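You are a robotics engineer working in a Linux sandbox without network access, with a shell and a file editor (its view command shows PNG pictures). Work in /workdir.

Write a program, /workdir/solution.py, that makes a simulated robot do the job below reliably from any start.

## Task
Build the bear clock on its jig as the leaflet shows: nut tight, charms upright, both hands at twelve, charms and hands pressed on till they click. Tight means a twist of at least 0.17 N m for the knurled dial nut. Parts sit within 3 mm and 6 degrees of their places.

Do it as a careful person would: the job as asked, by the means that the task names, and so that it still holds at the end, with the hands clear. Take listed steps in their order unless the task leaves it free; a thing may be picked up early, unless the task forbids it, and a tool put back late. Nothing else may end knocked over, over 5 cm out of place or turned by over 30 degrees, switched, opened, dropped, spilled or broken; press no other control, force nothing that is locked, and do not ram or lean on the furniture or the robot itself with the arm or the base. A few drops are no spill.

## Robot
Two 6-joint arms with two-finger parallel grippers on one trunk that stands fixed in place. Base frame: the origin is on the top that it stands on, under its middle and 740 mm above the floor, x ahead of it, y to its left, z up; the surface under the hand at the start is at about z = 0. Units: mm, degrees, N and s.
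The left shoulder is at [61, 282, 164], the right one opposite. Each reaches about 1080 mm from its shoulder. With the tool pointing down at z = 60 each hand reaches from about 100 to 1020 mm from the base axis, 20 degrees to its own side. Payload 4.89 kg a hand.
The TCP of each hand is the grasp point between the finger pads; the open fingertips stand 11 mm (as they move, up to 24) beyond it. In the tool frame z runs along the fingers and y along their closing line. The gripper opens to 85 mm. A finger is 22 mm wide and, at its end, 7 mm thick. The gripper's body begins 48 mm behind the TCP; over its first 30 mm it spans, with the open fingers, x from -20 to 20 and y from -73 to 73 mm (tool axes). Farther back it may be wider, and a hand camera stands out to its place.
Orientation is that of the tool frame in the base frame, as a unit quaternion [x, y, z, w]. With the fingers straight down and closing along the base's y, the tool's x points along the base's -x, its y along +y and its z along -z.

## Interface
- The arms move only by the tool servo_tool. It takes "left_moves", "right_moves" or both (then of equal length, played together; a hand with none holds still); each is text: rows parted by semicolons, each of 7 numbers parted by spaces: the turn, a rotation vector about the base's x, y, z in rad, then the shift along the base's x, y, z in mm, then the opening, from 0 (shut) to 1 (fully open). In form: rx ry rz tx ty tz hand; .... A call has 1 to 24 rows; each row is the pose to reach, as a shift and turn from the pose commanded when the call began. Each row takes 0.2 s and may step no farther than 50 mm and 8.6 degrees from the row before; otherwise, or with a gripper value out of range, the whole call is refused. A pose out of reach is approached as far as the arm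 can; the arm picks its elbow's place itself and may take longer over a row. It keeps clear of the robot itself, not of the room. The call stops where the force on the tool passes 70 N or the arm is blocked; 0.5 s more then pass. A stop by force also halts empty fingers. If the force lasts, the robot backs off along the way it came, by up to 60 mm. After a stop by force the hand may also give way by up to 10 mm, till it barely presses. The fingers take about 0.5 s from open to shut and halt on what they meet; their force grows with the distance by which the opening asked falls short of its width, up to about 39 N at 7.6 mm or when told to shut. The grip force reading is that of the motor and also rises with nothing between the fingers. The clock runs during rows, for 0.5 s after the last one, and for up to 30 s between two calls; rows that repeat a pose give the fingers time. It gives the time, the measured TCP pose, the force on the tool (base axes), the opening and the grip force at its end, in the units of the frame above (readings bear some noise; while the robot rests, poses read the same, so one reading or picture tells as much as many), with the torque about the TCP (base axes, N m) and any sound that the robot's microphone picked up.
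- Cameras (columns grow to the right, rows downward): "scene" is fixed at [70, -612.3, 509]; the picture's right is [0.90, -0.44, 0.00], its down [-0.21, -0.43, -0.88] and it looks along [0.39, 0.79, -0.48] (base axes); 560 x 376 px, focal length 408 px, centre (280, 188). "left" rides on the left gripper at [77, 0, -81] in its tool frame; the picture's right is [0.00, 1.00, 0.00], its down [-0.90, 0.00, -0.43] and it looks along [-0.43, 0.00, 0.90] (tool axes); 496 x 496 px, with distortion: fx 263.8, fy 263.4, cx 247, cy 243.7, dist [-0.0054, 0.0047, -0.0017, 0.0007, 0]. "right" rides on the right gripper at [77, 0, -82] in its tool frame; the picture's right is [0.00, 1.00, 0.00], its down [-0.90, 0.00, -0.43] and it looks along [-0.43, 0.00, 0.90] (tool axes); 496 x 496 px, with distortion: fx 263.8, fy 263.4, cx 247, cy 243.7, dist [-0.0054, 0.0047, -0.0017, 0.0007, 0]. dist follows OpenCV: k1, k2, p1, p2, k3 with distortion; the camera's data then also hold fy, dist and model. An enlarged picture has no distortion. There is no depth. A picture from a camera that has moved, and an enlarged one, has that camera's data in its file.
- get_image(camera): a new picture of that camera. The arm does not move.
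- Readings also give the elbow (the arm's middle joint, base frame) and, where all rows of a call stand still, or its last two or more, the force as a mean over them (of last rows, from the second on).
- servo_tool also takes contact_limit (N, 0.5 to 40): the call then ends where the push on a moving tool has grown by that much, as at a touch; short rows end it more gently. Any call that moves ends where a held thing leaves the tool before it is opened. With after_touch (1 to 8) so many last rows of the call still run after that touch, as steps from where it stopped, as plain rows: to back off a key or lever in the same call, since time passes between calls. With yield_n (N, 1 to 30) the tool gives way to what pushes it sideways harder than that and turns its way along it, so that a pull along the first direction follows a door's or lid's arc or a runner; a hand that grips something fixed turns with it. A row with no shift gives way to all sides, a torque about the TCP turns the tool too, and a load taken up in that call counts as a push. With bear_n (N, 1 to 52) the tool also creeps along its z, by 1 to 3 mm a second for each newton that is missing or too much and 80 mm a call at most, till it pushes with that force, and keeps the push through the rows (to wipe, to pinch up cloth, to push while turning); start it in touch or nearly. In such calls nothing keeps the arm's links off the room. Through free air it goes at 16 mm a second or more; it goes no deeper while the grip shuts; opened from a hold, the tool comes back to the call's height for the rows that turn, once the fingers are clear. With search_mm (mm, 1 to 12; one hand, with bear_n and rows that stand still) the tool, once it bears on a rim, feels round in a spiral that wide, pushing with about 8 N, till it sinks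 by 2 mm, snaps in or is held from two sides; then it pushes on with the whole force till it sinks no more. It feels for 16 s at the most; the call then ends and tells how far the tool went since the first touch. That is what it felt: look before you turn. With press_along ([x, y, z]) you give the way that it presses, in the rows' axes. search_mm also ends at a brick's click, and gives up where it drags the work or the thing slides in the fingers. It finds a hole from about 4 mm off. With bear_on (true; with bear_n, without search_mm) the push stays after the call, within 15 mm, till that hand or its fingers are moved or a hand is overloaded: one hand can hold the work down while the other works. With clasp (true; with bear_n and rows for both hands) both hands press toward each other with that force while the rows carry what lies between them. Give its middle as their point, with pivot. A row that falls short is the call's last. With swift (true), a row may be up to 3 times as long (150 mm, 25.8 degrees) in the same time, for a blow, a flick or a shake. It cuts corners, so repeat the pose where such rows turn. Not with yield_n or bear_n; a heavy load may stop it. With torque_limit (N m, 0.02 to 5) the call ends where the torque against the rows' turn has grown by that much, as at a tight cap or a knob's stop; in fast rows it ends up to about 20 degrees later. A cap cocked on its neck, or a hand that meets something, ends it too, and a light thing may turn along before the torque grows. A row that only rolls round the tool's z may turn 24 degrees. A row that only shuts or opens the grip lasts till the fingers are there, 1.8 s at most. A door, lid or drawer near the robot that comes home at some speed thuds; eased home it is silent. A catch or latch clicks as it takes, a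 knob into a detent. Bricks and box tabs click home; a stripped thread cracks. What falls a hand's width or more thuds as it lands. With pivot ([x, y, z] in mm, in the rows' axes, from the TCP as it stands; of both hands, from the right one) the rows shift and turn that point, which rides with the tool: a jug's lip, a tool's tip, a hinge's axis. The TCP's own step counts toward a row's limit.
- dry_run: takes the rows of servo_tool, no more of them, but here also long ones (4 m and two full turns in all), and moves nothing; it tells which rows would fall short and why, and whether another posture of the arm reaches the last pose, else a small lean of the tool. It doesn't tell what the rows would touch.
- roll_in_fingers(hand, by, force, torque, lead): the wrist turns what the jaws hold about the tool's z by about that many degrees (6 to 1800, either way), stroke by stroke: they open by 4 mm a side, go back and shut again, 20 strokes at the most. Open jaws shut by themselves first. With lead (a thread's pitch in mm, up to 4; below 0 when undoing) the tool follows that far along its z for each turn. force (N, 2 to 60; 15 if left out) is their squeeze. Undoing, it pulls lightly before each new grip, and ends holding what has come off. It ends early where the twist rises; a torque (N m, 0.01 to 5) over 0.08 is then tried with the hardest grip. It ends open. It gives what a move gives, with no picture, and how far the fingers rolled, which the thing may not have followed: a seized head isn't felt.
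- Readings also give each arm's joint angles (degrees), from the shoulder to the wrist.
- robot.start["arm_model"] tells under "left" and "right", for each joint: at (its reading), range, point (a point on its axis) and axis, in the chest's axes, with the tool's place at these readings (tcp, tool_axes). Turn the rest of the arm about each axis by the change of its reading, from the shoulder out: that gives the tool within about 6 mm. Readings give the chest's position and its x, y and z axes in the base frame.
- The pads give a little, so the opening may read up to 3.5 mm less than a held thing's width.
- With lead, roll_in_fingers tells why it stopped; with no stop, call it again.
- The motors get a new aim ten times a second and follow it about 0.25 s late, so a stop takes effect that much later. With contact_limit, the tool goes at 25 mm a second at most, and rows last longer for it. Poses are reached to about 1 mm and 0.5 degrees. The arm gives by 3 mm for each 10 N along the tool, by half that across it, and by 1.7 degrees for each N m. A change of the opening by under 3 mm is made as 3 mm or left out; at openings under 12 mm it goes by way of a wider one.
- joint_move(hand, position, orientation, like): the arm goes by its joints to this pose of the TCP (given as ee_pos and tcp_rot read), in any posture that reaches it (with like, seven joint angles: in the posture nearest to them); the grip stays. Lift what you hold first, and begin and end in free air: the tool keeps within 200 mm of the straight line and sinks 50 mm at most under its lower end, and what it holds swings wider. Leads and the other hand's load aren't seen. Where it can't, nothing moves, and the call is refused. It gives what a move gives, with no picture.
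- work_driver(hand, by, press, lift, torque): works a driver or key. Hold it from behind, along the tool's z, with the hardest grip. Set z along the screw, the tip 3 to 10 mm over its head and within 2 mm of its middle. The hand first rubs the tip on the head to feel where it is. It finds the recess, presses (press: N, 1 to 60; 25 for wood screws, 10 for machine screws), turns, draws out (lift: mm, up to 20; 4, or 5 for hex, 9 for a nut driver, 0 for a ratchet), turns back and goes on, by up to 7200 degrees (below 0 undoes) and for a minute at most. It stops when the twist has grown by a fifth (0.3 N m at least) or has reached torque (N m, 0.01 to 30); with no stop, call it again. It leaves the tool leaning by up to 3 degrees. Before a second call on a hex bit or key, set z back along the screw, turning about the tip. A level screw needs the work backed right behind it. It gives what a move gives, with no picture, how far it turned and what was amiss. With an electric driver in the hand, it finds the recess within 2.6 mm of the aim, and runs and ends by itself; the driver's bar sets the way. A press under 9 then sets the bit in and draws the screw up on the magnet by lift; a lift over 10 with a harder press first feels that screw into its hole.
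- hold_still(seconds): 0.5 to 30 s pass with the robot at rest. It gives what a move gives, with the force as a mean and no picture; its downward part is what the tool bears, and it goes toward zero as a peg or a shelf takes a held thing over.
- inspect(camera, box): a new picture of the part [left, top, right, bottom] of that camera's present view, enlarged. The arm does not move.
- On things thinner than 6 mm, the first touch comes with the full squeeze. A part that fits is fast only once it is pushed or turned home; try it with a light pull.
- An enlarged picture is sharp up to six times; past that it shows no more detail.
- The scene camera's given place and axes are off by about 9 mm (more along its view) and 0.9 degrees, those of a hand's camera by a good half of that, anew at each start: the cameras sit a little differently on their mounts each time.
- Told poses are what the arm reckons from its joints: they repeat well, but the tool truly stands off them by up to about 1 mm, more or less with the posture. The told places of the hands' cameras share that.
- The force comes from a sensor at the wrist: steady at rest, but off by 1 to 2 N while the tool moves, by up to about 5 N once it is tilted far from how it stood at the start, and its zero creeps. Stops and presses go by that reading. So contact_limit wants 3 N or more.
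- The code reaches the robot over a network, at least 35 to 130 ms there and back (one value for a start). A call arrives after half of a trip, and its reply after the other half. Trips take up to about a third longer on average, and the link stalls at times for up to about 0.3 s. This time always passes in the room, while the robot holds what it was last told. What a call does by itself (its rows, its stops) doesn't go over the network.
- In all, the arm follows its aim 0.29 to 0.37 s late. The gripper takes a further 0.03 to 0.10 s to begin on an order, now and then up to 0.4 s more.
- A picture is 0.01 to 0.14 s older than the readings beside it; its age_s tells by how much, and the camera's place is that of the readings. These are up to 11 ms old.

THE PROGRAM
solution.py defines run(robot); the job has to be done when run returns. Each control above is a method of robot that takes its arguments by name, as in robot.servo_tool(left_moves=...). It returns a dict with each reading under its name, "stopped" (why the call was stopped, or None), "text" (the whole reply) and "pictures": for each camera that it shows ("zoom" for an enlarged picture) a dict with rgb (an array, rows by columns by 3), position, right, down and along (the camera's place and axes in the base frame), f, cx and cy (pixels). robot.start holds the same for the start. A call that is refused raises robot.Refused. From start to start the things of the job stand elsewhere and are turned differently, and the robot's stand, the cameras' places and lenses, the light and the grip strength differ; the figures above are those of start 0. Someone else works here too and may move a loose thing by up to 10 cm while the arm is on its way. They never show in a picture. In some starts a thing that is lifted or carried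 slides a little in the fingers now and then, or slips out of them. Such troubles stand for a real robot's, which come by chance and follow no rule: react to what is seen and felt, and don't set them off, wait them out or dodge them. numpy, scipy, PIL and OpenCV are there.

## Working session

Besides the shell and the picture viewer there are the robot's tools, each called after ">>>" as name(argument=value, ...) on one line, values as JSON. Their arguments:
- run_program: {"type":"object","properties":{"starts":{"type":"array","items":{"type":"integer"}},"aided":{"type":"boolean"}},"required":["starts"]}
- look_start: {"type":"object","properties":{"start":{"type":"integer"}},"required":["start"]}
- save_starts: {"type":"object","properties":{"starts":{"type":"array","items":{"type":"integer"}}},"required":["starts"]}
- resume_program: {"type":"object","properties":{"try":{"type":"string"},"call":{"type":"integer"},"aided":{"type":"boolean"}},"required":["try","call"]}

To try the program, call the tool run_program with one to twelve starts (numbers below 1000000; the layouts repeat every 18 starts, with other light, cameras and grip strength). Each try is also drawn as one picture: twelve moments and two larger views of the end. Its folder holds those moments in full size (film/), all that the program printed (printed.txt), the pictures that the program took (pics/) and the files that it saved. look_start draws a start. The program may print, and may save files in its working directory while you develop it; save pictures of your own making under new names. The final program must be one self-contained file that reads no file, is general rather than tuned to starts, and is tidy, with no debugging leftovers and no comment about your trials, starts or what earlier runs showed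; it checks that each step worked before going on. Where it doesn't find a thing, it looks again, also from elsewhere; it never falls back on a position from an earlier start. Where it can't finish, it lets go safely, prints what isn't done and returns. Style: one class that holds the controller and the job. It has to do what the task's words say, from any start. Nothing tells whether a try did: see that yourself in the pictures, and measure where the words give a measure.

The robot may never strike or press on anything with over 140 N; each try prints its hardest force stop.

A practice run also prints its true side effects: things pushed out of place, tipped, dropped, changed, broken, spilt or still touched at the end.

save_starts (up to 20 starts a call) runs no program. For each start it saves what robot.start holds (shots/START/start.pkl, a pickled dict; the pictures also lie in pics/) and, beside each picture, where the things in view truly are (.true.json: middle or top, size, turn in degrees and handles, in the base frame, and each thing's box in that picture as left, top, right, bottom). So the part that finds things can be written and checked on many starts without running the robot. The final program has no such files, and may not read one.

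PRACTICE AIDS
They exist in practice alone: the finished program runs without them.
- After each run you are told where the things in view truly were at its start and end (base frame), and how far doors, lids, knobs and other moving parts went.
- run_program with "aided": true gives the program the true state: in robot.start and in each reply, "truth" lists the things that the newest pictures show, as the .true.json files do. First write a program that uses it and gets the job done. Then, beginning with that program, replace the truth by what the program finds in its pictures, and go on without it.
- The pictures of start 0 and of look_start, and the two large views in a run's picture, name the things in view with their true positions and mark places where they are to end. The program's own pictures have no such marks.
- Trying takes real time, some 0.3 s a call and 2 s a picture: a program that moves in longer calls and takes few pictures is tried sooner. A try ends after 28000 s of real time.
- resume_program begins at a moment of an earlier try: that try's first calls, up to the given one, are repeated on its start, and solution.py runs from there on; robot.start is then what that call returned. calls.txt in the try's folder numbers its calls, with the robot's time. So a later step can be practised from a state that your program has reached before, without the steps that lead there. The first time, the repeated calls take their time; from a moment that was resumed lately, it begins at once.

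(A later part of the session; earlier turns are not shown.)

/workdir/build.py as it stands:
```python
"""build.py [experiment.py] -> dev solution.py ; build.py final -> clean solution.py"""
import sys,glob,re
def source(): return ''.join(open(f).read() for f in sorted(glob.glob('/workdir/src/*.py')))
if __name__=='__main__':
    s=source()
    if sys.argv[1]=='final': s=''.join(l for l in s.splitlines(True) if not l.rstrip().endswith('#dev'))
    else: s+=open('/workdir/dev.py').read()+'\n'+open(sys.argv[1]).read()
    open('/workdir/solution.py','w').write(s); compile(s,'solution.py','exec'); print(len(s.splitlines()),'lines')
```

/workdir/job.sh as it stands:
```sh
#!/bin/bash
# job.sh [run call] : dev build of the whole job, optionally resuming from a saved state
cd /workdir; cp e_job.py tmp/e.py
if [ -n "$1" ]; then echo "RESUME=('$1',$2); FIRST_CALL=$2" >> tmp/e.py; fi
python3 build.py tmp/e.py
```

```bash
cd /workdir && cat src/g_grasp.py src/h_fit.py
```

```text
    # ------------------------------------------------------------------------ picking up and putting down

    def gripper_gaps(self, tools, opening, bodies):
        """For each tool pose, how far the gripper stays from the bodies."""
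        local = gripper_spheres(opening)
        centres = local[:, :3] @ tools[:, :3, :3].transpose(0, 2, 1) + tools[:, None, :3, 3]
        near = [body for body in bodies if distance_to(body, tools[:, :3, 3]).min() < 190]
        return np.min([(distance_to(body, centres) - local[:, 3] - 4 * (local[:, 3] > 10)).min(1) for body in near], 0)

    def reachable(self, hand, tools, opening, bodies, margin=0.7):
        return self.clearance(hand, joints_for(hand, tools), bodies, opening, NO_LOAD).min() > margin

    def round_seat(self, kind):
        """The obstacles that count while a part is being seated."""
        return self.obstacles(["clutter", "spindle", "movement"] + ["jig"] * (kind == "movement"))

    def can_seat(self, hand, kind, seated, width, margin):
        return (self.reachable(hand, [seated, shift(z=50) @ seated], width + 5, self.round_seat(kind), margin)
                and self.reachable(hand, shift(z=-15) @ seated, width, []))

    def crowd(self, part):
        """Points round a part at which all its pictures show some other thing."""
        steps = np.arange(-54, 55, 3.0)
        points = apply(part.pose, KINDS[part.kind].middle) + np.array(list(product(steps, steps, (-8, -3, 2, 7))))
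        points = points[points[:, 2] > 1]
        for picture in part.pictures:
            own = cv2.dilate(silhouette(picture, KINDS[part.kind].layers, part.pose), np.ones((15, 15), np.uint8)) > 0
            if len(points):
                points = points[sample(membership(picture, "other") * ~own * (1 - picture.robot), project(picture, points)) > 0.6]
        return points

    def grip_costs(self, part, tools, widths):
        """What it costs to take a part with the tool in each pose: for leaning, for neighbours and for earlier failures."""
        costs, crowd = np.degrees(np.arccos(np.clip(-tools[:, 2, 2], -1, 1))) / 25, self.crowd(part)
        for index, (tool, width) in enumerate(zip(tools, widths)):
            x, y, z = apply(inverse(tool), crowd).T
            costs[index] += min(40, ((np.abs(x) < 13) & (np.abs(y) < (width + PLAY) / 2 + 9) & (z < fingertip(width) + 1)).sum()) / 4
        for failed in self.failed_grips:
            costs += 3 * (np.linalg.norm(tools[:, :3, 3] - failed[:3, 3], axis=1) < 25) * (np.abs(tools[:, :3, 1] @ failed[:3, 1]) > 0.95)
        return costs

    def grip_choices(self, part, seat):
        """Clear ways to take a part, the best first: (hand, grip, whether it can go straight to its seat)."""
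        grips = [grip for grip in KINDS[part.kind].grips if (part.pose @ grip.pose)[2, 2] < -0.3]
        local = np.array([grip.pose for grip in grips])
        widths, pitches, costs = np.array([(grip.width, grip.pitch, grip.cost) for grip in grips]).T
        tools, place = part.pose @ local, part.pose[:3, 3]
        bodies = self.obstacles(["clutter"] + ["movement"] * (part.kind == "movement"))
        bodies += [column(shift(*hint.place), 17, -10, 9) for group in self.hints.values() for hint in group
                   if 60 < np.linalg.norm(hint.place - place) < 200]
        usable, direct = np.ones(len(grips), bool), np.abs(pitches) <= 10 * (part.kind not in ("movement", "nut"))
        for width in np.unique(widths.round()):
            group = widths.round() == width
            usable[group] = np.minimum(*(self.gripper_gaps(tools[group], width + extra, bodies) for extra in (0, PLAY))) > 0.9
            group &= usable & direct
            if group.any():
                direct[group] = self.gripper_gaps(seat @ local[group], width + 5, self.round_seat(part.kind)) > 0.9
        costs[usable] += self.grip_costs(part, tools[usable], widths[usable])
        costs += np.maximum(pitches / 25, -pitches / 12)
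        choices = []
        for hand in self.calibrated:
            at_part, at_seat = joints_for(hand, tools)[:, 5], joints_for(hand, seat @ local)[:, 5]
            fetching = costs + self.awkwardness(hand, place) + np.abs(at_part - self.joints(hand)[5]) / 300
            seating = fetching + self.awkwardness(hand, seat[:3, 3]) + np.abs(at_seat - at_part) / 300 + np.abs(pitches) / 10
            choices += [(fetching[index] + 7.5, index, hand, False) for index in np.flatnonzero(usable & np.isfinite(fetching))]
            choices += [(seating[index] - part.relayed * 20, index, hand, True) for index in np.flatnonzero(usable & direct & np.isfinite(seating))]
        for cost, index, hand, straight in sorted(choices):
            tool, width = tools[index], widths[index]
            way = [tool, tool @ shift(z=-20), tool @ shift(z=-STANDOFF), shift(z=12) @ tool @ shift(z=-STANDOFF)]
            if self.reachable(hand, way, width + PLAY, bodies) and (not straight or self.can_seat(hand, part.kind, seat @ local[index], width, 0.7)):
                self.note("grip", hand, straight, "cost", cost, "dir", round(yaw_of(local[index] @ DOWN)), "pitch", pitches[index], "own", grips[index].cost)  #dev
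                yield hand, grips[index], straight

    def holding(self, hand):
        return self.width(hand) > 6 and self.opening[hand] == 0

    def let_go(self, hand, play=7.0):
        self.set_opening(hand, self.width(hand) + play)
        self.load[hand] = NO_LOAD

    def carry(self, hand, points, radius):
        self.load[hand] = np.c_[points, np.full(len(points), radius)]

    def close_on(self, hand, goal, width):
        """Feels forward to a pose and shuts the fingers. Tells whether they hold something of the width."""
        opening = self.opening[hand]
        self.slide(hand, goal @ shift(z=-20))
        self.slide(hand, goal, step=4, rest=1, contact_limit=6)
        self.note("down", (self.tool(hand) - goal)[:3, 3], self.state["stopped"] is not None)  #dev
        if apart(self.tool(hand), goal)[0] < 2.5:
            self.set_opening(hand, 0)
            self.note("shut", self.width(hand), width)  #dev
            if abs(self.width(hand) - width) < 4:
                return True
            self.set_opening(hand, opening)
        self.failed_grips.append(goal)
        self.slide(hand, goal @ shift(z=-STANDOFF), step=15)
        return False

    def pick(self, hand, part, grip):
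        """From the stand-off, checks that the part is still there and lifts it. Tells whether it is held."""
        model = KINDS[part.kind]
        picture = self.photograph(hand, apply(part.pose, model.middle), model.length[1] + 45)
        pose, merit = fit_part([picture], part.kind, part.pose, (4, 4, 0.02, 0.02, 0.02, 3))
        self.note("standoff", merit, _show(pose), (pose - part.pose)[:3, 3])  #dev
        if merit < 0.4 or not self.close_on(hand, pose @ grip.pose, grip.width):
            return False
        self.follow(hand, [shift(z=rise) @ pose @ grip.pose @ shift(z=-back) for rise, back in ((4, 0), (12, 0), (12, 18), (12, STANDOFF))])
        self.carry(hand, apply(inverse(grip.pose), model.hull[::len(model.hull) // 24]), 3)
        return self.holding(hand)

    def measure_held(self, hand, kind, held):
        """How a part sits in the fingers, starting from how it is thought to; None if it cannot be told."""
        model = KINDS[kind]
        picture = self.photograph(hand, apply(self.tool(hand) @ held, model.middle), model.length[1] + 25)
        tool, pads = self.tool(hand), shift(z=fingertip(self.width(hand)) - 3)
        best = fit_part([picture], kind, tool @ held, (2, 2, 2, 0.03, 0.03, 5), tool)
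        first = best[1]  #dev
        for x, z, angle in product((0, -4, 4), (0, 4), (0, -15, 15)):
            if best[1] < 0.7 or (x, z, angle) == (0, 0, 0):
                guess = tool @ shift(x, 0, z) @ pads @ turn("y", angle) @ inverse(pads) @ held
                pose, merit = fit_part([picture], kind, guess, (3, 3, 3, 0.5, 5, 10), tool)
                best = max(best, (pose, merit - 0.06), key=lambda found: found[1])
        self.note("held", first, best[1], apply(inverse(tool) @ best[0], model.middle) - apply(held, model.middle), np.degrees(rotation_between(held, inverse(tool) @ best[0])))  #dev
        return inverse(tool) @ best[0] if best[1] > 0.35 else None

    def free_spots(self, seat):
        """Places on the bare table from which a hand can take a part to the seat, the best first."""
        hand = min(self.calibrated, key=lambda hand: self.awkwardness(hand, seat[:3, 3]) - 1.4 * (hand != self.active))
        spots = np.array([(x, self.jig[1, 3] - SIDE[self.main] * y, 0) for x in range(180, 601, 20) for y in range(-200, 501, 20)], float)
        spots = spots[np.abs(np.linalg.norm(spots - SHOULDER[hand], axis=1) - 570) < 240]
        room = np.min([distance_to(body, spots + [0, 0, 5]) for body in self.obstacles(("table", "clutter")) + PEDESTALS], 0)
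        for group in self.hints.values():
            for hint in group:
                room = np.minimum(room, np.linalg.norm(spots - hint.place, axis=1) - 35)
        bare = np.zeros(len(spots))
        around = spots[:, None] + lifted(np.vstack([ring(12, 6), ring(26, 12), ring(40, 18)]), 0)
        for picture in self.bench:
            table = (np.hypot(picture.colours[..., 0], picture.colours[..., 1]) < 0.12) * (1 - picture.robot)
            bare = np.maximum(bare, sample(table.astype(np.float32), project(picture, around)).mean(1))
        merit = np.minimum(room, 70) + 300 * bare - np.linalg.norm(spots - seat[:3, 3], axis=1) / 20 + self.random.uniform(0, 10, len(spots))
        return spots[room > 20][np.argsort(-merit[room > 20])]

    def set_down(self, hand, kind, held, seat):
        """Puts the held part on a free spot, as nearly face up as the gripper allows."""
        model, opening, bodies = KINDS[kind], self.width(hand) + 7, self.obstacles(("clutter",))
        face, spheres, spots = held[:3, 2], gripper_spheres(opening), self.free_spots(seat)
        wanted = np.degrees(np.arctan2(face[0], -face[2]))
        spots = spots[np.linalg.norm(spots - SHOULDER[hand], axis=1) < 900][:40]
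        for short, spot, yaw in product((0, 20, 40, 60, 80), spots, self.random.permutation(12) * 30):
            tool = turn("z", yaw) @ turn("y", wanted - np.sign(wanted) * min(short, abs(wanted))) @ DOWN
            if short == 0:
                tool = twist([0, 0, 0, *np.degrees(np.cross(tool[:3, :3] @ face, [0, 0, 1]))]) @ tool
            lowest = apply(tool @ held, model.hull)[:, 2].min()
            drop = max(0.0, lowest + 1 - (apply(tool, spheres[:, :3])[:, 2] - 1.2 * spheres[:, 3]).min())
            tool = shift(*(spot - apply(tool @ held, model.middle))[:2], drop - lowest) @ tool
            way = [shift(z=45) @ tool, tool, shift(z=8) @ tool @ shift(z=-STANDOFF)]
            if drop < 1.5 + short / 5 and self.reachable(hand, way, opening, bodies, 0.5) and self.travel(hand, way[0]):
                self.note("set down", spot, "short", short, "lean", wanted, "drop", drop)  #dev
                self.slide(hand, shift(z=6) @ tool)
                self.slide(hand, shift(z=-3 * (drop == 0)) @ tool, step=1.2, contact_limit=3.5)
                self.let_go(hand)
                self.slide(hand, way[2], step=15)
                self.hints[kind].append(Record(place=spot + [0, 0, 10], votes=RELAYED))
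                return
            if not self.holding(hand):
                return self.recover(hand, kind, self.tool(hand)[:3, 3])
        raise RuntimeError("there is no room to put the %s down" % kind)

    def recover(self, hand, kind, place):
        """After a part was missed or lost: looks afresh round the place where it was."""
        self.note("RECOVER", kind, place, self.state["stopped"])  #dev
        self.load[hand] = NO_LOAD
        if self.opening[hand] == 0:
            self.set_opening(hand, 25)
        self.forget(kind, place)
        self.gather_hints(self.look_round(hand, [*place[:2], 10], 360, 480, [25, 25]))

    # ------------------------------------------------------------------------ fitting small parts

    def seat_of(self, kind, offset):
        return (self.jig if kind == "movement" else self.dial) @ offset

    def sight_seat(self, hand, kind, offset, hiding):
        """Measures a seat from where the hand is, by the jig or the dial; the part itself is at hiding."""
        seat = self.seat_of(kind, offset)
        picture = self.photograph(hand, seat[:3, 3], 340)
        for name, pose in [(kind, hiding)] + [(name, self.dial @ place) for name, place in self.mounted]:
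            picture.robot[cv2.dilate(silhouette(picture, KINDS[name].layers, pose), np.ones((5, 5), np.uint8)) > 0] = 1
        base, agreement, _ = fit_pose([picture], seat @ inverse(offset), printed(JIG_EDGES if kind == "movement" else DIAL_EDGES),
                                      [5, 4, 3, 2, 1.5, 1, 0.7], slack=[3, 3, 1, 0.1, 0.1, 3])
        self.note("base", agreement, _show(base))  #dev
        if agreement < 0.4:
            return seat
        if kind != "movement":
            self.dial = planar(*base[:2, 3], DIAL_TOP, yaw_of(base))
        return base @ offset

    def hold_over(self, hand, kind, offset, held):
        """Carries a part over its seat and measures both.

        Returns how the part is held, and the tool's pose with the part seated, which is None
        where the part sits too badly in the fingers.
        """
        above = shift(z=ENTRY[kind] + 24) @ self.seat_of(kind, offset) @ inverse(held)
        measured = self.measure_held(hand, kind, held) if self.travel(hand, above) and self.holding(hand) else None
        if measured is None:
            return held, None
        seat = self.sight_seat(hand, kind, offset, self.tool(hand) @ measured)
        if KINDS[kind].period == 1:
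            measured = measured @ turn("z", yaw_of(inverse(self.tool(hand) @ measured) @ seat))
        seated = seat @ inverse(measured)
        fits = tilt_of(seated @ DOWN) < (5 if kind == "nut" else 25) and self.can_seat(hand, kind, seated, self.width(hand), -1.5)
        return measured, seated if fits else None

    def bring(self, kind, offset):
        """Fetches a part to above its seat. Returns the hand, how the part is held and the tool's pose with it seated."""
        for _ in range(10):
            part, seat = self.locate(kind), self.seat_of(kind, offset)
            for _, (hand, grip, straight) in zip(range(8), self.grip_choices(part, seat)):
                self.set_opening(hand, grip.width + PLAY)
                if self.travel(hand, part.pose @ grip.pose @ shift(z=-STANDOFF), ["movement"] * (kind == "movement")):
                    break
            else:
                self.note("NO GRIP", kind, _show(part.pose))  #dev
                continue
            if not self.pick(hand, part, grip):
                self.recover(hand, kind, part.pose[:3, 3])
                continue
            if kind == "movement":
                self.room["movement"] = []
            if straight:
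                held, seated = self.hold_over(hand, kind, offset, inverse(grip.pose))
                if seated is not None:
                    return hand, held, seated
            else:
                held = self.measure_held(hand, kind, inverse(grip.pose))
            self.put_aside(hand, kind, inverse(grip.pose) if held is None else held, seat)
        raise RuntimeError("the %s cannot be brought to its place" % kind)

    def put_aside(self, hand, kind, held, seat):
        if self.holding(hand):
            self.set_down(hand, kind, held, seat)
        else:
            self.recover(hand, kind, self.tool(hand)[:3, 3])

    def clicked(self):
        return self.heard.rfind("snap") > self.heard.rfind("pop")

    def push(self, hand, seated, force):
        """Pushes down toward a pose till the force is felt. Returns by how much the tool is short."""
        goal = shift(z=-3 - force / 3) @ seated
        self.slide(hand, goal, step=max(1.0, apart(self.tool(hand), goal)[0] / 21), contact_limit=force)
        self.note("pushed", force, (self.tool(hand) - seated)[:3, 3], self.heard.split(), self.state["stopped"] is None and self.state["text"][-330:])  #dev
        return self.tool(hand)[2, 3] - seated[2, 3]

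    def insert(self, hand, kind, seated, feel):
        """Lowers the held part into its seat; with feel, it feels round for the way in. Tells whether it is in."""
        force, above = 22 if kind in CLICKING else 7, shift(z=ENTRY[kind] + 3) @ seated
        self.slide(hand, above)
        self.settle(hand, above)
        self.heard = ""
        short = self.push(hand, seated, force)
        if feel and short > 2.5 and not self.clicked() and self.holding(hand):
            self.follow(hand, [self.tool(hand)] * 2, bear_n=force, search_mm=3, press_along=[0, 0, -1])
            short = self.tool(hand)[2, 3] - seated[2, 3]
            self.note("SEARCHED", (self.tool(hand) - seated)[:3, 3], self.heard.split())  #dev
        if kind in CLICKING and short < 4.5 and not self.clicked():
            short = self.push(hand, seated, 32)
        return short < 2.5 or self.clicked()

    def place(self, kind, offset):
        """Brings a part into its seat and lets go. Returns the hand and how it held the part, or None."""
        hand, held, seated = self.bring(kind, offset)
        for attempt in range(3):
            if self.insert(hand, kind, seated, attempt > 0):
                self.let_go(hand, 6)
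                self.slide(hand, shift(z=STANDOFF) @ self.tool(hand), step=12)
                return hand, held
            self.slide(hand, shift(z=ENTRY[kind] + 24) @ seated, step=10)
            held, seated = self.hold_over(hand, kind, offset, held)
            if seated is None:
                break
        self.put_aside(hand, kind, held, self.seat_of(kind, offset))
        return None

    def inspect_seat(self, hand, kind, offset):
        """From above a seat: its pose and that of the part in it, which is None if none is seen."""
        model = KINDS[kind]
        seat = self.sight_seat(hand, kind, offset, self.seat_of(kind, offset))
        picture = self.photograph(hand, apply(seat, model.middle), model.length[1] + 30)
        best = None, 0.4
        for yaw in (0, -8, 8, -16, 16, -26, 26):
            if best[1] < 0.65:
                found = fit_part([picture], kind, seat @ turn("z", yaw), (0.15, 0.15, 2, 0.05, 0.05, 6))
                best = max(best, found, key=lambda one: one[1])
        self.note("seated", kind, best[1], best[0] is not None and _show(inverse(seat) @ best[0]))  #dev
        return seat, best[0]

    def turn_home(self, hand, pose, seat, held, width):
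        """Takes a seated part again and turns it upright."""
        start = planar(*seat[:2, 3], pose[2, 3], yaw_of(pose)) @ inverse(held)
        self.slide(hand, start @ shift(z=-STANDOFF))
        if self.close_on(hand, start, width):
            self.slide(hand, planar(*seat[:2, 3], pose[2, 3], yaw_of(seat)) @ inverse(held), rest=2)
            self.let_go(hand, 6)
            self.slide(hand, shift(z=STANDOFF) @ self.tool(hand), step=12)

    def press_on(self, hand, kind, seat):
        """Presses on the top of a part with the fingertips."""
        above, opening = self.tool(hand), self.opening[hand]
        touching = planar(*apply(seat, [0, 0, KINDS[kind].layers[0][2] + 0.5 + fingertip(0)]), yaw_of(above @ DOWN)) @ DOWN
        self.set_opening(hand, 6)
        self.slide(hand, shift(z=9) @ touching, rest=1)
        self.push(hand, touching, 38)
        self.slide(hand, above, step=12)
        self.set_opening(hand, opening)

    def fit(self, kind, offset):
        """Mounts a part, and retouches it till a picture shows that it sits right. Returns the hand."""
        for _ in range(4):
            placed = self.place(kind, offset)
            if placed is None:
                continue
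            hand, held = placed
            for attempt in range(4):
                seat, pose = self.inspect_seat(hand, kind, offset)
                if pose is None and not self.clicked():
                    break
                error = np.eye(4) if pose is None else inverse(seat) @ pose
                if abs(wrap(yaw_of(error), KINDS[kind].period)) > (3 if attempt < 2 else 5):
                    self.note("TURN HOME")  #dev
                    self.turn_home(hand, pose, seat, held, self.opening[hand] - 6)
                elif kind in CLICKING and not self.clicked() and (attempt < 2 or error[2, 3] > 0.8):
                    self.note("PRESS ON")  #dev
                    self.press_on(hand, kind, seat)
                else:
                    return hand
            if self.clicked():
                break
            self.recover(hand, kind, seat[:3, 3])
        raise RuntimeError("the %s does not sit right in its place" % kind)
```

```bash
cd /workdir && cat src/i_dial.py src/j_job.py e_job.py dev.py v.py lib.py
```

```text
    # ------------------------------------------------------------------------ the dial

    def relocate_dial(self, hand):
        """Looks at the loose dial afresh."""
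        pictures = self.look_round(hand, self.dial[:3, 3], 400, 480, (25, 25))
        pose, agreement, _ = fit_pose(pictures, self.dial, printed(DIAL_EDGES), [8, 5, 3, 2, 1])
        self.note("dial again", agreement, _show(pose))  #dev
        for slant in (None, 22, 35):
            if agreement < 0.5:
                pose = self.find_dial(self.overview(slant) if slant else pictures)
                agreement = float(pose is not None)
        if pose is None:
            raise RuntimeError("the dial is nowhere to be seen")
        self.dial, self.room["dial"] = pose, dial_solids(pose)

    def take_dial(self, hand, grip):
        """Grips the dial by an ear. Tells whether it is held."""
        self.set_opening(hand, 80)
        if not self.travel(hand, self.dial @ grip @ shift(z=-STANDOFF)):
            return False
        picture = self.photograph(hand, self.dial[:3, 3], 900)
        pose, agreement, _ = fit_pose([picture], self.dial, printed(DIAL_EDGES), [4, 3, 2, 1], slack=[3, 3, 1, 0.3, 0.3, 3])
        self.note("dial standoff", agreement, _show(pose))  #dev
        if agreement < 0.4:
            return False
        self.dial = pose
        return self.close_on(hand, pose @ grip, 53.6)

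    def measure_held_dial(self, hand, held):
        """How the dial hangs in the fingers, or None."""
        picture = self.photograph(hand, apply(self.tool(hand), [40, 0, 0]), 900)
        tool = self.tool(hand)
        fits = [fit_pose([picture], tool @ turn("y", droop) @ held, printed(DIAL_EDGES), [6, 4, 3, 2, 1, 0.7]) for droop in (0, -6, 6, -12, 12)]
        pose, agreement, _ = max(fits, key=lambda found: found[1])
        self.note("dial held", agreement, _show(pose), _show(inverse(tool @ held) @ pose))  #dev
        if agreement < 0.4:
            return None
        held = inverse(tool) @ pose
        self.carry(hand, apply(held, lifted(np.vstack([ring(104, 40), ring(60, 14), [[0, 0]], *(ring(22, 8, ear) for ear in EARS)]), -4.5)), 6)
        return held

    def seat_dial(self, hand, grip, seat):
        """Carries the gripped dial over the spindle and lowers it on to the boss."""
        held = inverse(grip)
        self.slide(hand, shift(z=max(60, 150 - self.dial[2, 3])) @ self.tool(hand), step=8, rest=2)
        self.room["dial"] = []
        for height in (70, 48, 48):
            measured = self.measure_held_dial(hand, held) if self.holding(hand) else None
            if measured is None:
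                return
            held = measured
            self.move_joints(hand, joints_for(hand, shift(z=height) @ seat @ inverse(held))[0], pace=0.5)
        seated = seat @ inverse(held)
        self.settle(hand, shift(z=48) @ seated)
        self.slide(hand, seated, step=3, rest=2, contact_limit=5)
        for radius in (1.0, 2.0, 3.0, None):
            measured = self.measure_held_dial(hand, held)
            if radius is None or measured is None or (self.tool(hand) @ measured)[2, 3] < DIAL_TOP + 2.5:
                break
            self.note("WIGGLE", radius)  #dev
            self.follow(hand, [seat @ planar(x, y, 0, radius * (-1) ** (step // 3)) @ inverse(held)
                               for step, (x, y) in enumerate(ring(radius, 18))] + [seated] * 2)
        self.dial, self.room["dial"] = seat, dial_solids(seat)
        self.let_go(hand, 16)
        self.slide(hand, self.tool(hand) @ shift(z=-STANDOFF - 10), step=10)

    def sight_spindle(self, hand):
        """The dial's seat, from how the movement lies in its nest."""
        nest = self.jig @ shift(z=NEST_FLOOR)
        pictures = self.look_round(hand, apply(nest, [0, 0, 20]), 240, 170, (28, 28))
        pose, merit = fit_part(pictures, "movement", nest, (2, 2, 1, 0.02, 0.02, 2))
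        self.note("spindle", merit, _show(inverse(nest) @ pose))  #dev
        return planar(*(pose if merit > 0.4 else nest)[:2, 3], DIAL_TOP, yaw_of(pose if merit > 0.4 else nest))

    def mount_dial(self):
        hand, origin = self.main, self.dial[:3, 3]
        seat = self.sight_spindle(hand)
        for _ in range(6):
            self.relocate_dial(hand)
            distance, angle = apart(self.dial, seat)
            if distance < 3 and angle < 4:
                self.gather_hints(self.look_round(hand, [*origin[:2], 20], 420, 520, (25,)))
                return
            bodies = self.obstacles(("clutter", "dial"))
            around_seat = self.obstacles(("clutter", "dial", "jig", "spindle"))
            grips = [turn("z", bearing) @ shift(114.5, 0, 3.5) @ turn("z", flip) @ DOWN for flip in (0, 180) for bearing in EAR_BEARINGS]
            grips = [grip for grip in grips if self.reachable(hand, [self.dial @ grip, shift(z=90) @ self.dial @ grip], 54, bodies)
                     and self.reachable(hand, [seat @ grip, shift(z=80) @ seat @ grip], 80, around_seat)]
            self.note("dial grips", len(grips))  #dev
            if grips and self.take_dial(hand, grips[0]):
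                self.seat_dial(hand, grips[0], seat)
        raise RuntimeError("the dial does not go on to the movement")

    # ------------------------------------------------------------------------ the job

    def mount_movement(self):
        self.fit("movement", shift(z=NEST_FLOOR))
        del self.hints["movement"]
        self.room["movement"] = []
        self.room["spindle"] = [column(self.jig, 6, 0, NEST_FLOOR + 53), solid(self.jig, 28, 28, 0, NEST_FLOOR + 16)]

    def mount_nut(self):
        hand = self.fit("nut", shift(z=5.7))
        tool = planar(*self.dial[:2, 3], DIAL_TOP + 8.2 + fingertip(25), yaw_of(self.tool(hand) @ DOWN)) @ DOWN
        self.set_opening(hand, 38)
        self.slide(hand, tool, step=8, contact_limit=8)
        self.settle(hand, tool)
        for _ in range(6):
            reply = self.command("roll_in_fingers", hand=hand, by=720, force=15, torque=0.25, lead=1.0)
            self.note("rolled", self.tool(hand)[:3, 3], reply.get("fingers rolled"), reply["stopped"])  #dev
            if "torque asked" in str(reply["stopped"]):
                break
        self.opening[hand] = self.width(hand)
        self.slide(hand, shift(z=STANDOFF) @ self.tool(hand), step=12)
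        self.inspect_seat(hand, "nut", np.eye(4))
        self.mounted.append(("nut", np.eye(4)))
        self.room["mounted"] = [column(self.dial, 12.5, 0, 10)]
        del self.hints["nut"]

    def mount(self, kind, offset):
        self.fit(kind, offset)
        self.mounted.append((kind, offset))
        pose, (outline, _, top) = self.dial @ offset, KINDS[kind].layers[0]
        self.room["mounted"].append(column(pose, np.linalg.norm(outline, axis=1).max(), 0, top))

    def steps(self):
        yield "movement", self.mount_movement
        yield "dial", self.mount_dial
        yield "nut", self.mount_nut
        for first, kind in enumerate(("bear", "heart", "star")):
            for hour in range(first, 12, 3):
                yield "%s at %d" % (kind, hour or 12), partial(self.mount, kind, shift(*hour_mark(hour), -7.5))
        yield "hour hand", partial(self.mount, "hour hand", shift(z=11.7))
        yield "minute hand", partial(self.mount, "minute hand", shift(z=21.5))

    def build(self):
        if self.jig is None:  #dev
         self.survey()
        for name, step in self.steps():
            if name in self.done: continue  #dev
            self.snap(name)  #dev
            self.tag = name  #dev
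            step()
            self.done.append(name)
        self.park(self.active)
def experiment(r):
    b=ClockBuilder(r); b.tag='survey'
    if RESUME:
        vars(b).update(_pk.load(open('/workdir/runs/%s/state_%d.pkl'%RESUME,'rb'))); b.bench=_pk.load(open('/workdir/runs/%s/bench.pkl'%RESUME[0],'rb'))
        b.__dict__.setdefault('active','left'); b.at_rest=False
        b.overviews={h:[np.full((64,64,3),np.exp([4.8+b.tint[h][0],4.8,4.8-b.tint[h][1]])-4,np.float32).repeat(40,0).repeat(40,1)] if h in b.tint else b.overviews[h] for h in SIDE}
    try: b.build()
    except RuntimeError as e: print('GAVE UP',e)
    print('done',len(b.done),'clock',b.state['clock'])
RESUME=None


# ---- development harness
import pickle as _pk, time as _tm, traceback as _tb, os as _os
np.set_printoptions(precision=2, suppress=True, linewidth=170)
class _Rec:
    def __init__(s, r):
        s.r = r; s.start = r.start; s.Refused = r.Refused; s.calls = []; s.n = FIRST_CALL; s.truth = r.start.get('truth')
    def __getattr__(s, name):
        def f(**k):
            s.n += 1
            try: rep = getattr(s.r, name)(**k)
            except s.Refused as e:
                s.calls.append((name, k, ('refused', str(e)))); raise
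            lite = {a: b for a, b in rep.items() if a != 'pictures'}
            lite['pictures'] = {c: {a: (cv2.imencode('.png', np.asarray(b))[1] if a == 'rgb' else b) for a, b in p.items()} for c, p in (rep.get('pictures') or {}).items()}
            s.calls.append((name, k, lite)); return rep
        return f
def _note(self, *a):
    with open('log.txt', 'a') as f: print('%4d %6.1f' % (self.robot.n, self.state['clock']), *[round(float(x), 2) if isinstance(x, (float, np.floating)) else x for x in a], file=f)
def _keep(self, p, target):
    p.tint = self.tint[p.hand]; p.call = self.robot.n; p.target = target; p.tag = getattr(self, 'tag', '')
    _PICS.append({k: v for k, v in vars(p).items() if k != 'rgb'})
def _snap(self, name):
    d = {k: v for k, v in vars(self).items() if k not in ('robot', 'state', 'overviews', 'bench')}
    if not _os.path.exists('bench.pkl'): _pk.dump([Record(**{k: (v.astype(np.float16) if k == 'colours' else v) for k, v in vars(p).items() if k not in ('smooth', 'fields', 'rgb')}) for p in self.bench], open('bench.pkl', 'wb'))
    _pk.dump(d, open('state_%d.pkl' % self.robot.n, 'wb')); self.note('=====', name)
_PICS = []
FIRST_CALL = 0
ClockBuilder.note = _note; ClockBuilder.keep = _keep; ClockBuilder.snap = _snap
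def _dump(r):
    st = {a: b for a, b in r.start.items()}
    _pk.dump(dict(start=st, calls=r.calls, pics=_PICS, first=FIRST_CALL), open('rec.pkl', 'wb'))
def _show(T): return '(%.1f %.1f %.1f yaw %.1f tilt %.1f)' % (*T[:3, 3], yaw_of(T), tilt_of(T))
def run(robot):
    r = _Rec(robot); t = _tm.process_time()
    try: experiment(r)
    except Exception:
        print(_tb.format_exc()[-900:])
    finally:
        _dump(r); print('cpu %.0f s' % (_tm.process_time() - t))
"v.py run call... : sheet of the program's pictures"
from lib import *
P={p.call:p for p in pics(sys.argv[1])}
ims=[bgr(P[int(c)]) for c in sys.argv[2:]]
sheet(ims,'tmp/a.png',min(len(ims),4),360)
"offline access: from lib import * gives the program's names and loaders"
import sys,pickle,glob,json,time,os
sys.path.insert(0,'/workdir')
import build
exec(compile(build.source()+open('/workdir/dev.py').read(),'/workdir/tmp/all.py','exec'))
open('/workdir/tmp/all.py','w').write(build.source()+open('/workdir/dev.py').read())
from sheet import sheet
from scipy.optimize import least_squares
show=_show
def rec(run): return pickle.load(open(f'/workdir/runs/{run}/rec.pkl','rb'))
def pics(run,R=None):
    R=R or rec(run); out=[]
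    for p in R['pics']:
        p=Record(**p); p.rgb=cv2.imdecode(R['calls'][p.call-1-R['first']][2]['pictures']['zoom']['rgb'],1); out.append(p)
    return out
def bgr(p): return p.rgb[...,::-1].copy()
class Fake:
    class Refused(Exception): pass
    def __init__(s,start): s.start=start; s.n=0
def offline(start):
    b=ClockBuilder(Fake(start)); b.note=lambda *a:print(*a); return b
def truth(s):
    T={}
    for f in glob.glob(f'/workdir/shots/{s%18}/pics/*.true.json'):
        for t in json.load(open(f))['things']: T[(t['name'],tuple(t['centre']))]=t
    return list(T.values())
def develop(run,tints=None):
    R=rec(run); P=pics(run,R)
    tints={h:table_tint([R['start']['pictures'][h]['rgb']]+[p.rgb for p in P if p.hand==h][:8]) for h in SIDE}
    for p in P:
        if not hasattr(p,'joints'): p.joints={p.hand:joints_for(p.hand,p.tool)[0],OTHER[p.hand]:PARKED}
        p.colours=colours(p.rgb,getattr(p,'tint',tints[p.hand])); p.smooth=cv2.GaussianBlur(p.rgb.astype(np.float32),(0,0),0.8); p.robot=robot_mask(p); p.fields={}
    return P
def overlay(p,pts,im=None,col=(0,255,0)):
    im=bgr(p) if im is None else im
    for u in project(p,pts):
        if abs(u).max()<3000: cv2.circle(im,(int(round(u[0])),int(round(u[1]))),1,col,-1)
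    return im
def bycall(run):
    return {p.call:p for p in develop(run)}
def drawfit(p,kind,T,im=None,col=(0,255,0)):
    m=KINDS[kind]; return overlay(p,apply(T,np.vstack([contour_edges(p,s,T)[:,:3] for s in [m]+m.details]+[m.front[:,:3]])),im,col)
```

View /workdir/tmp/a.png

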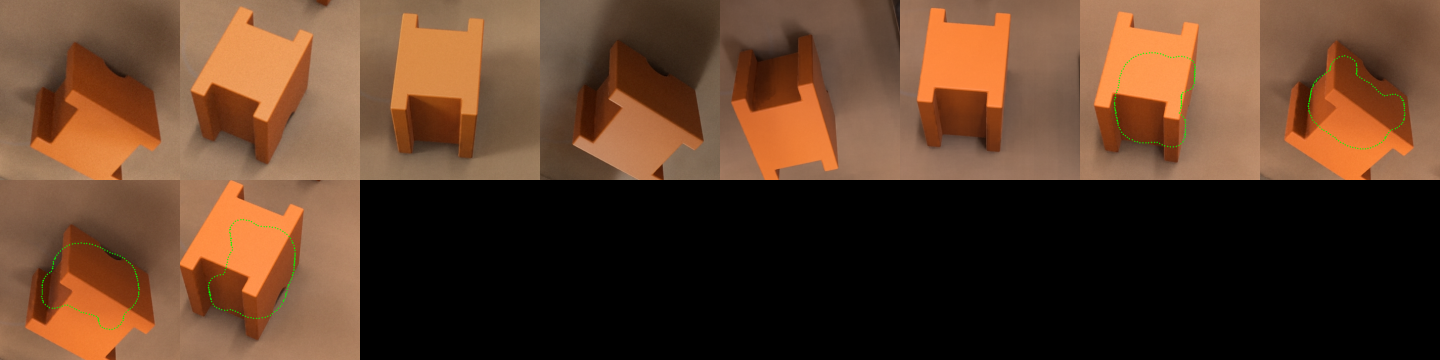

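```bash
cd /workdir && cat t_re.py; ./job.sh; ls runs | tail -5
```

```text
"replay the single-picture fits of a run offline with the present code"
from lib import *
import re
run=sys.argv[1]; P=bycall(run); L=open(f'runs/{run}/log.txt').read().split('\n'); kind=None; ims=[]
for l in L:
    w=l.split()
    if len(w)<3: continue
    n=int(w[0])
    if w[2]=='=====': kind=' '.join(w[3:]).split(' at')[0]
    if w[2]=='examined' and 'yaw' in l:
        v=[float(x) for x in re.findall(r"\('\((\S+) (\S+) (\S+) yaw (\S+) tilt (\S+)\)",l)[0]]; T=planar(v[0],v[1],0 if v[2]<4 else 7.5,v[3]) if v[4]<5 else None
    if w[2]=='standoff' and T is not None:
        p=P[n]; S,m=fit_part([p],kind,T,(4,4,.02,.02,.02,3)); print(n,kind,'was',w[3],'now %.2f'%m,(S-T)[:2,3],round(wrap(yaw_of(S)-yaw_of(T)),1))
        if m<0.6: ims.append(drawfit(p,kind,S))
if ims: sheet(ims[:8],'tmp/a.png',4,360)
1724 lines
019_start44
019_start49
019_start53
020_start12
020_start5
```

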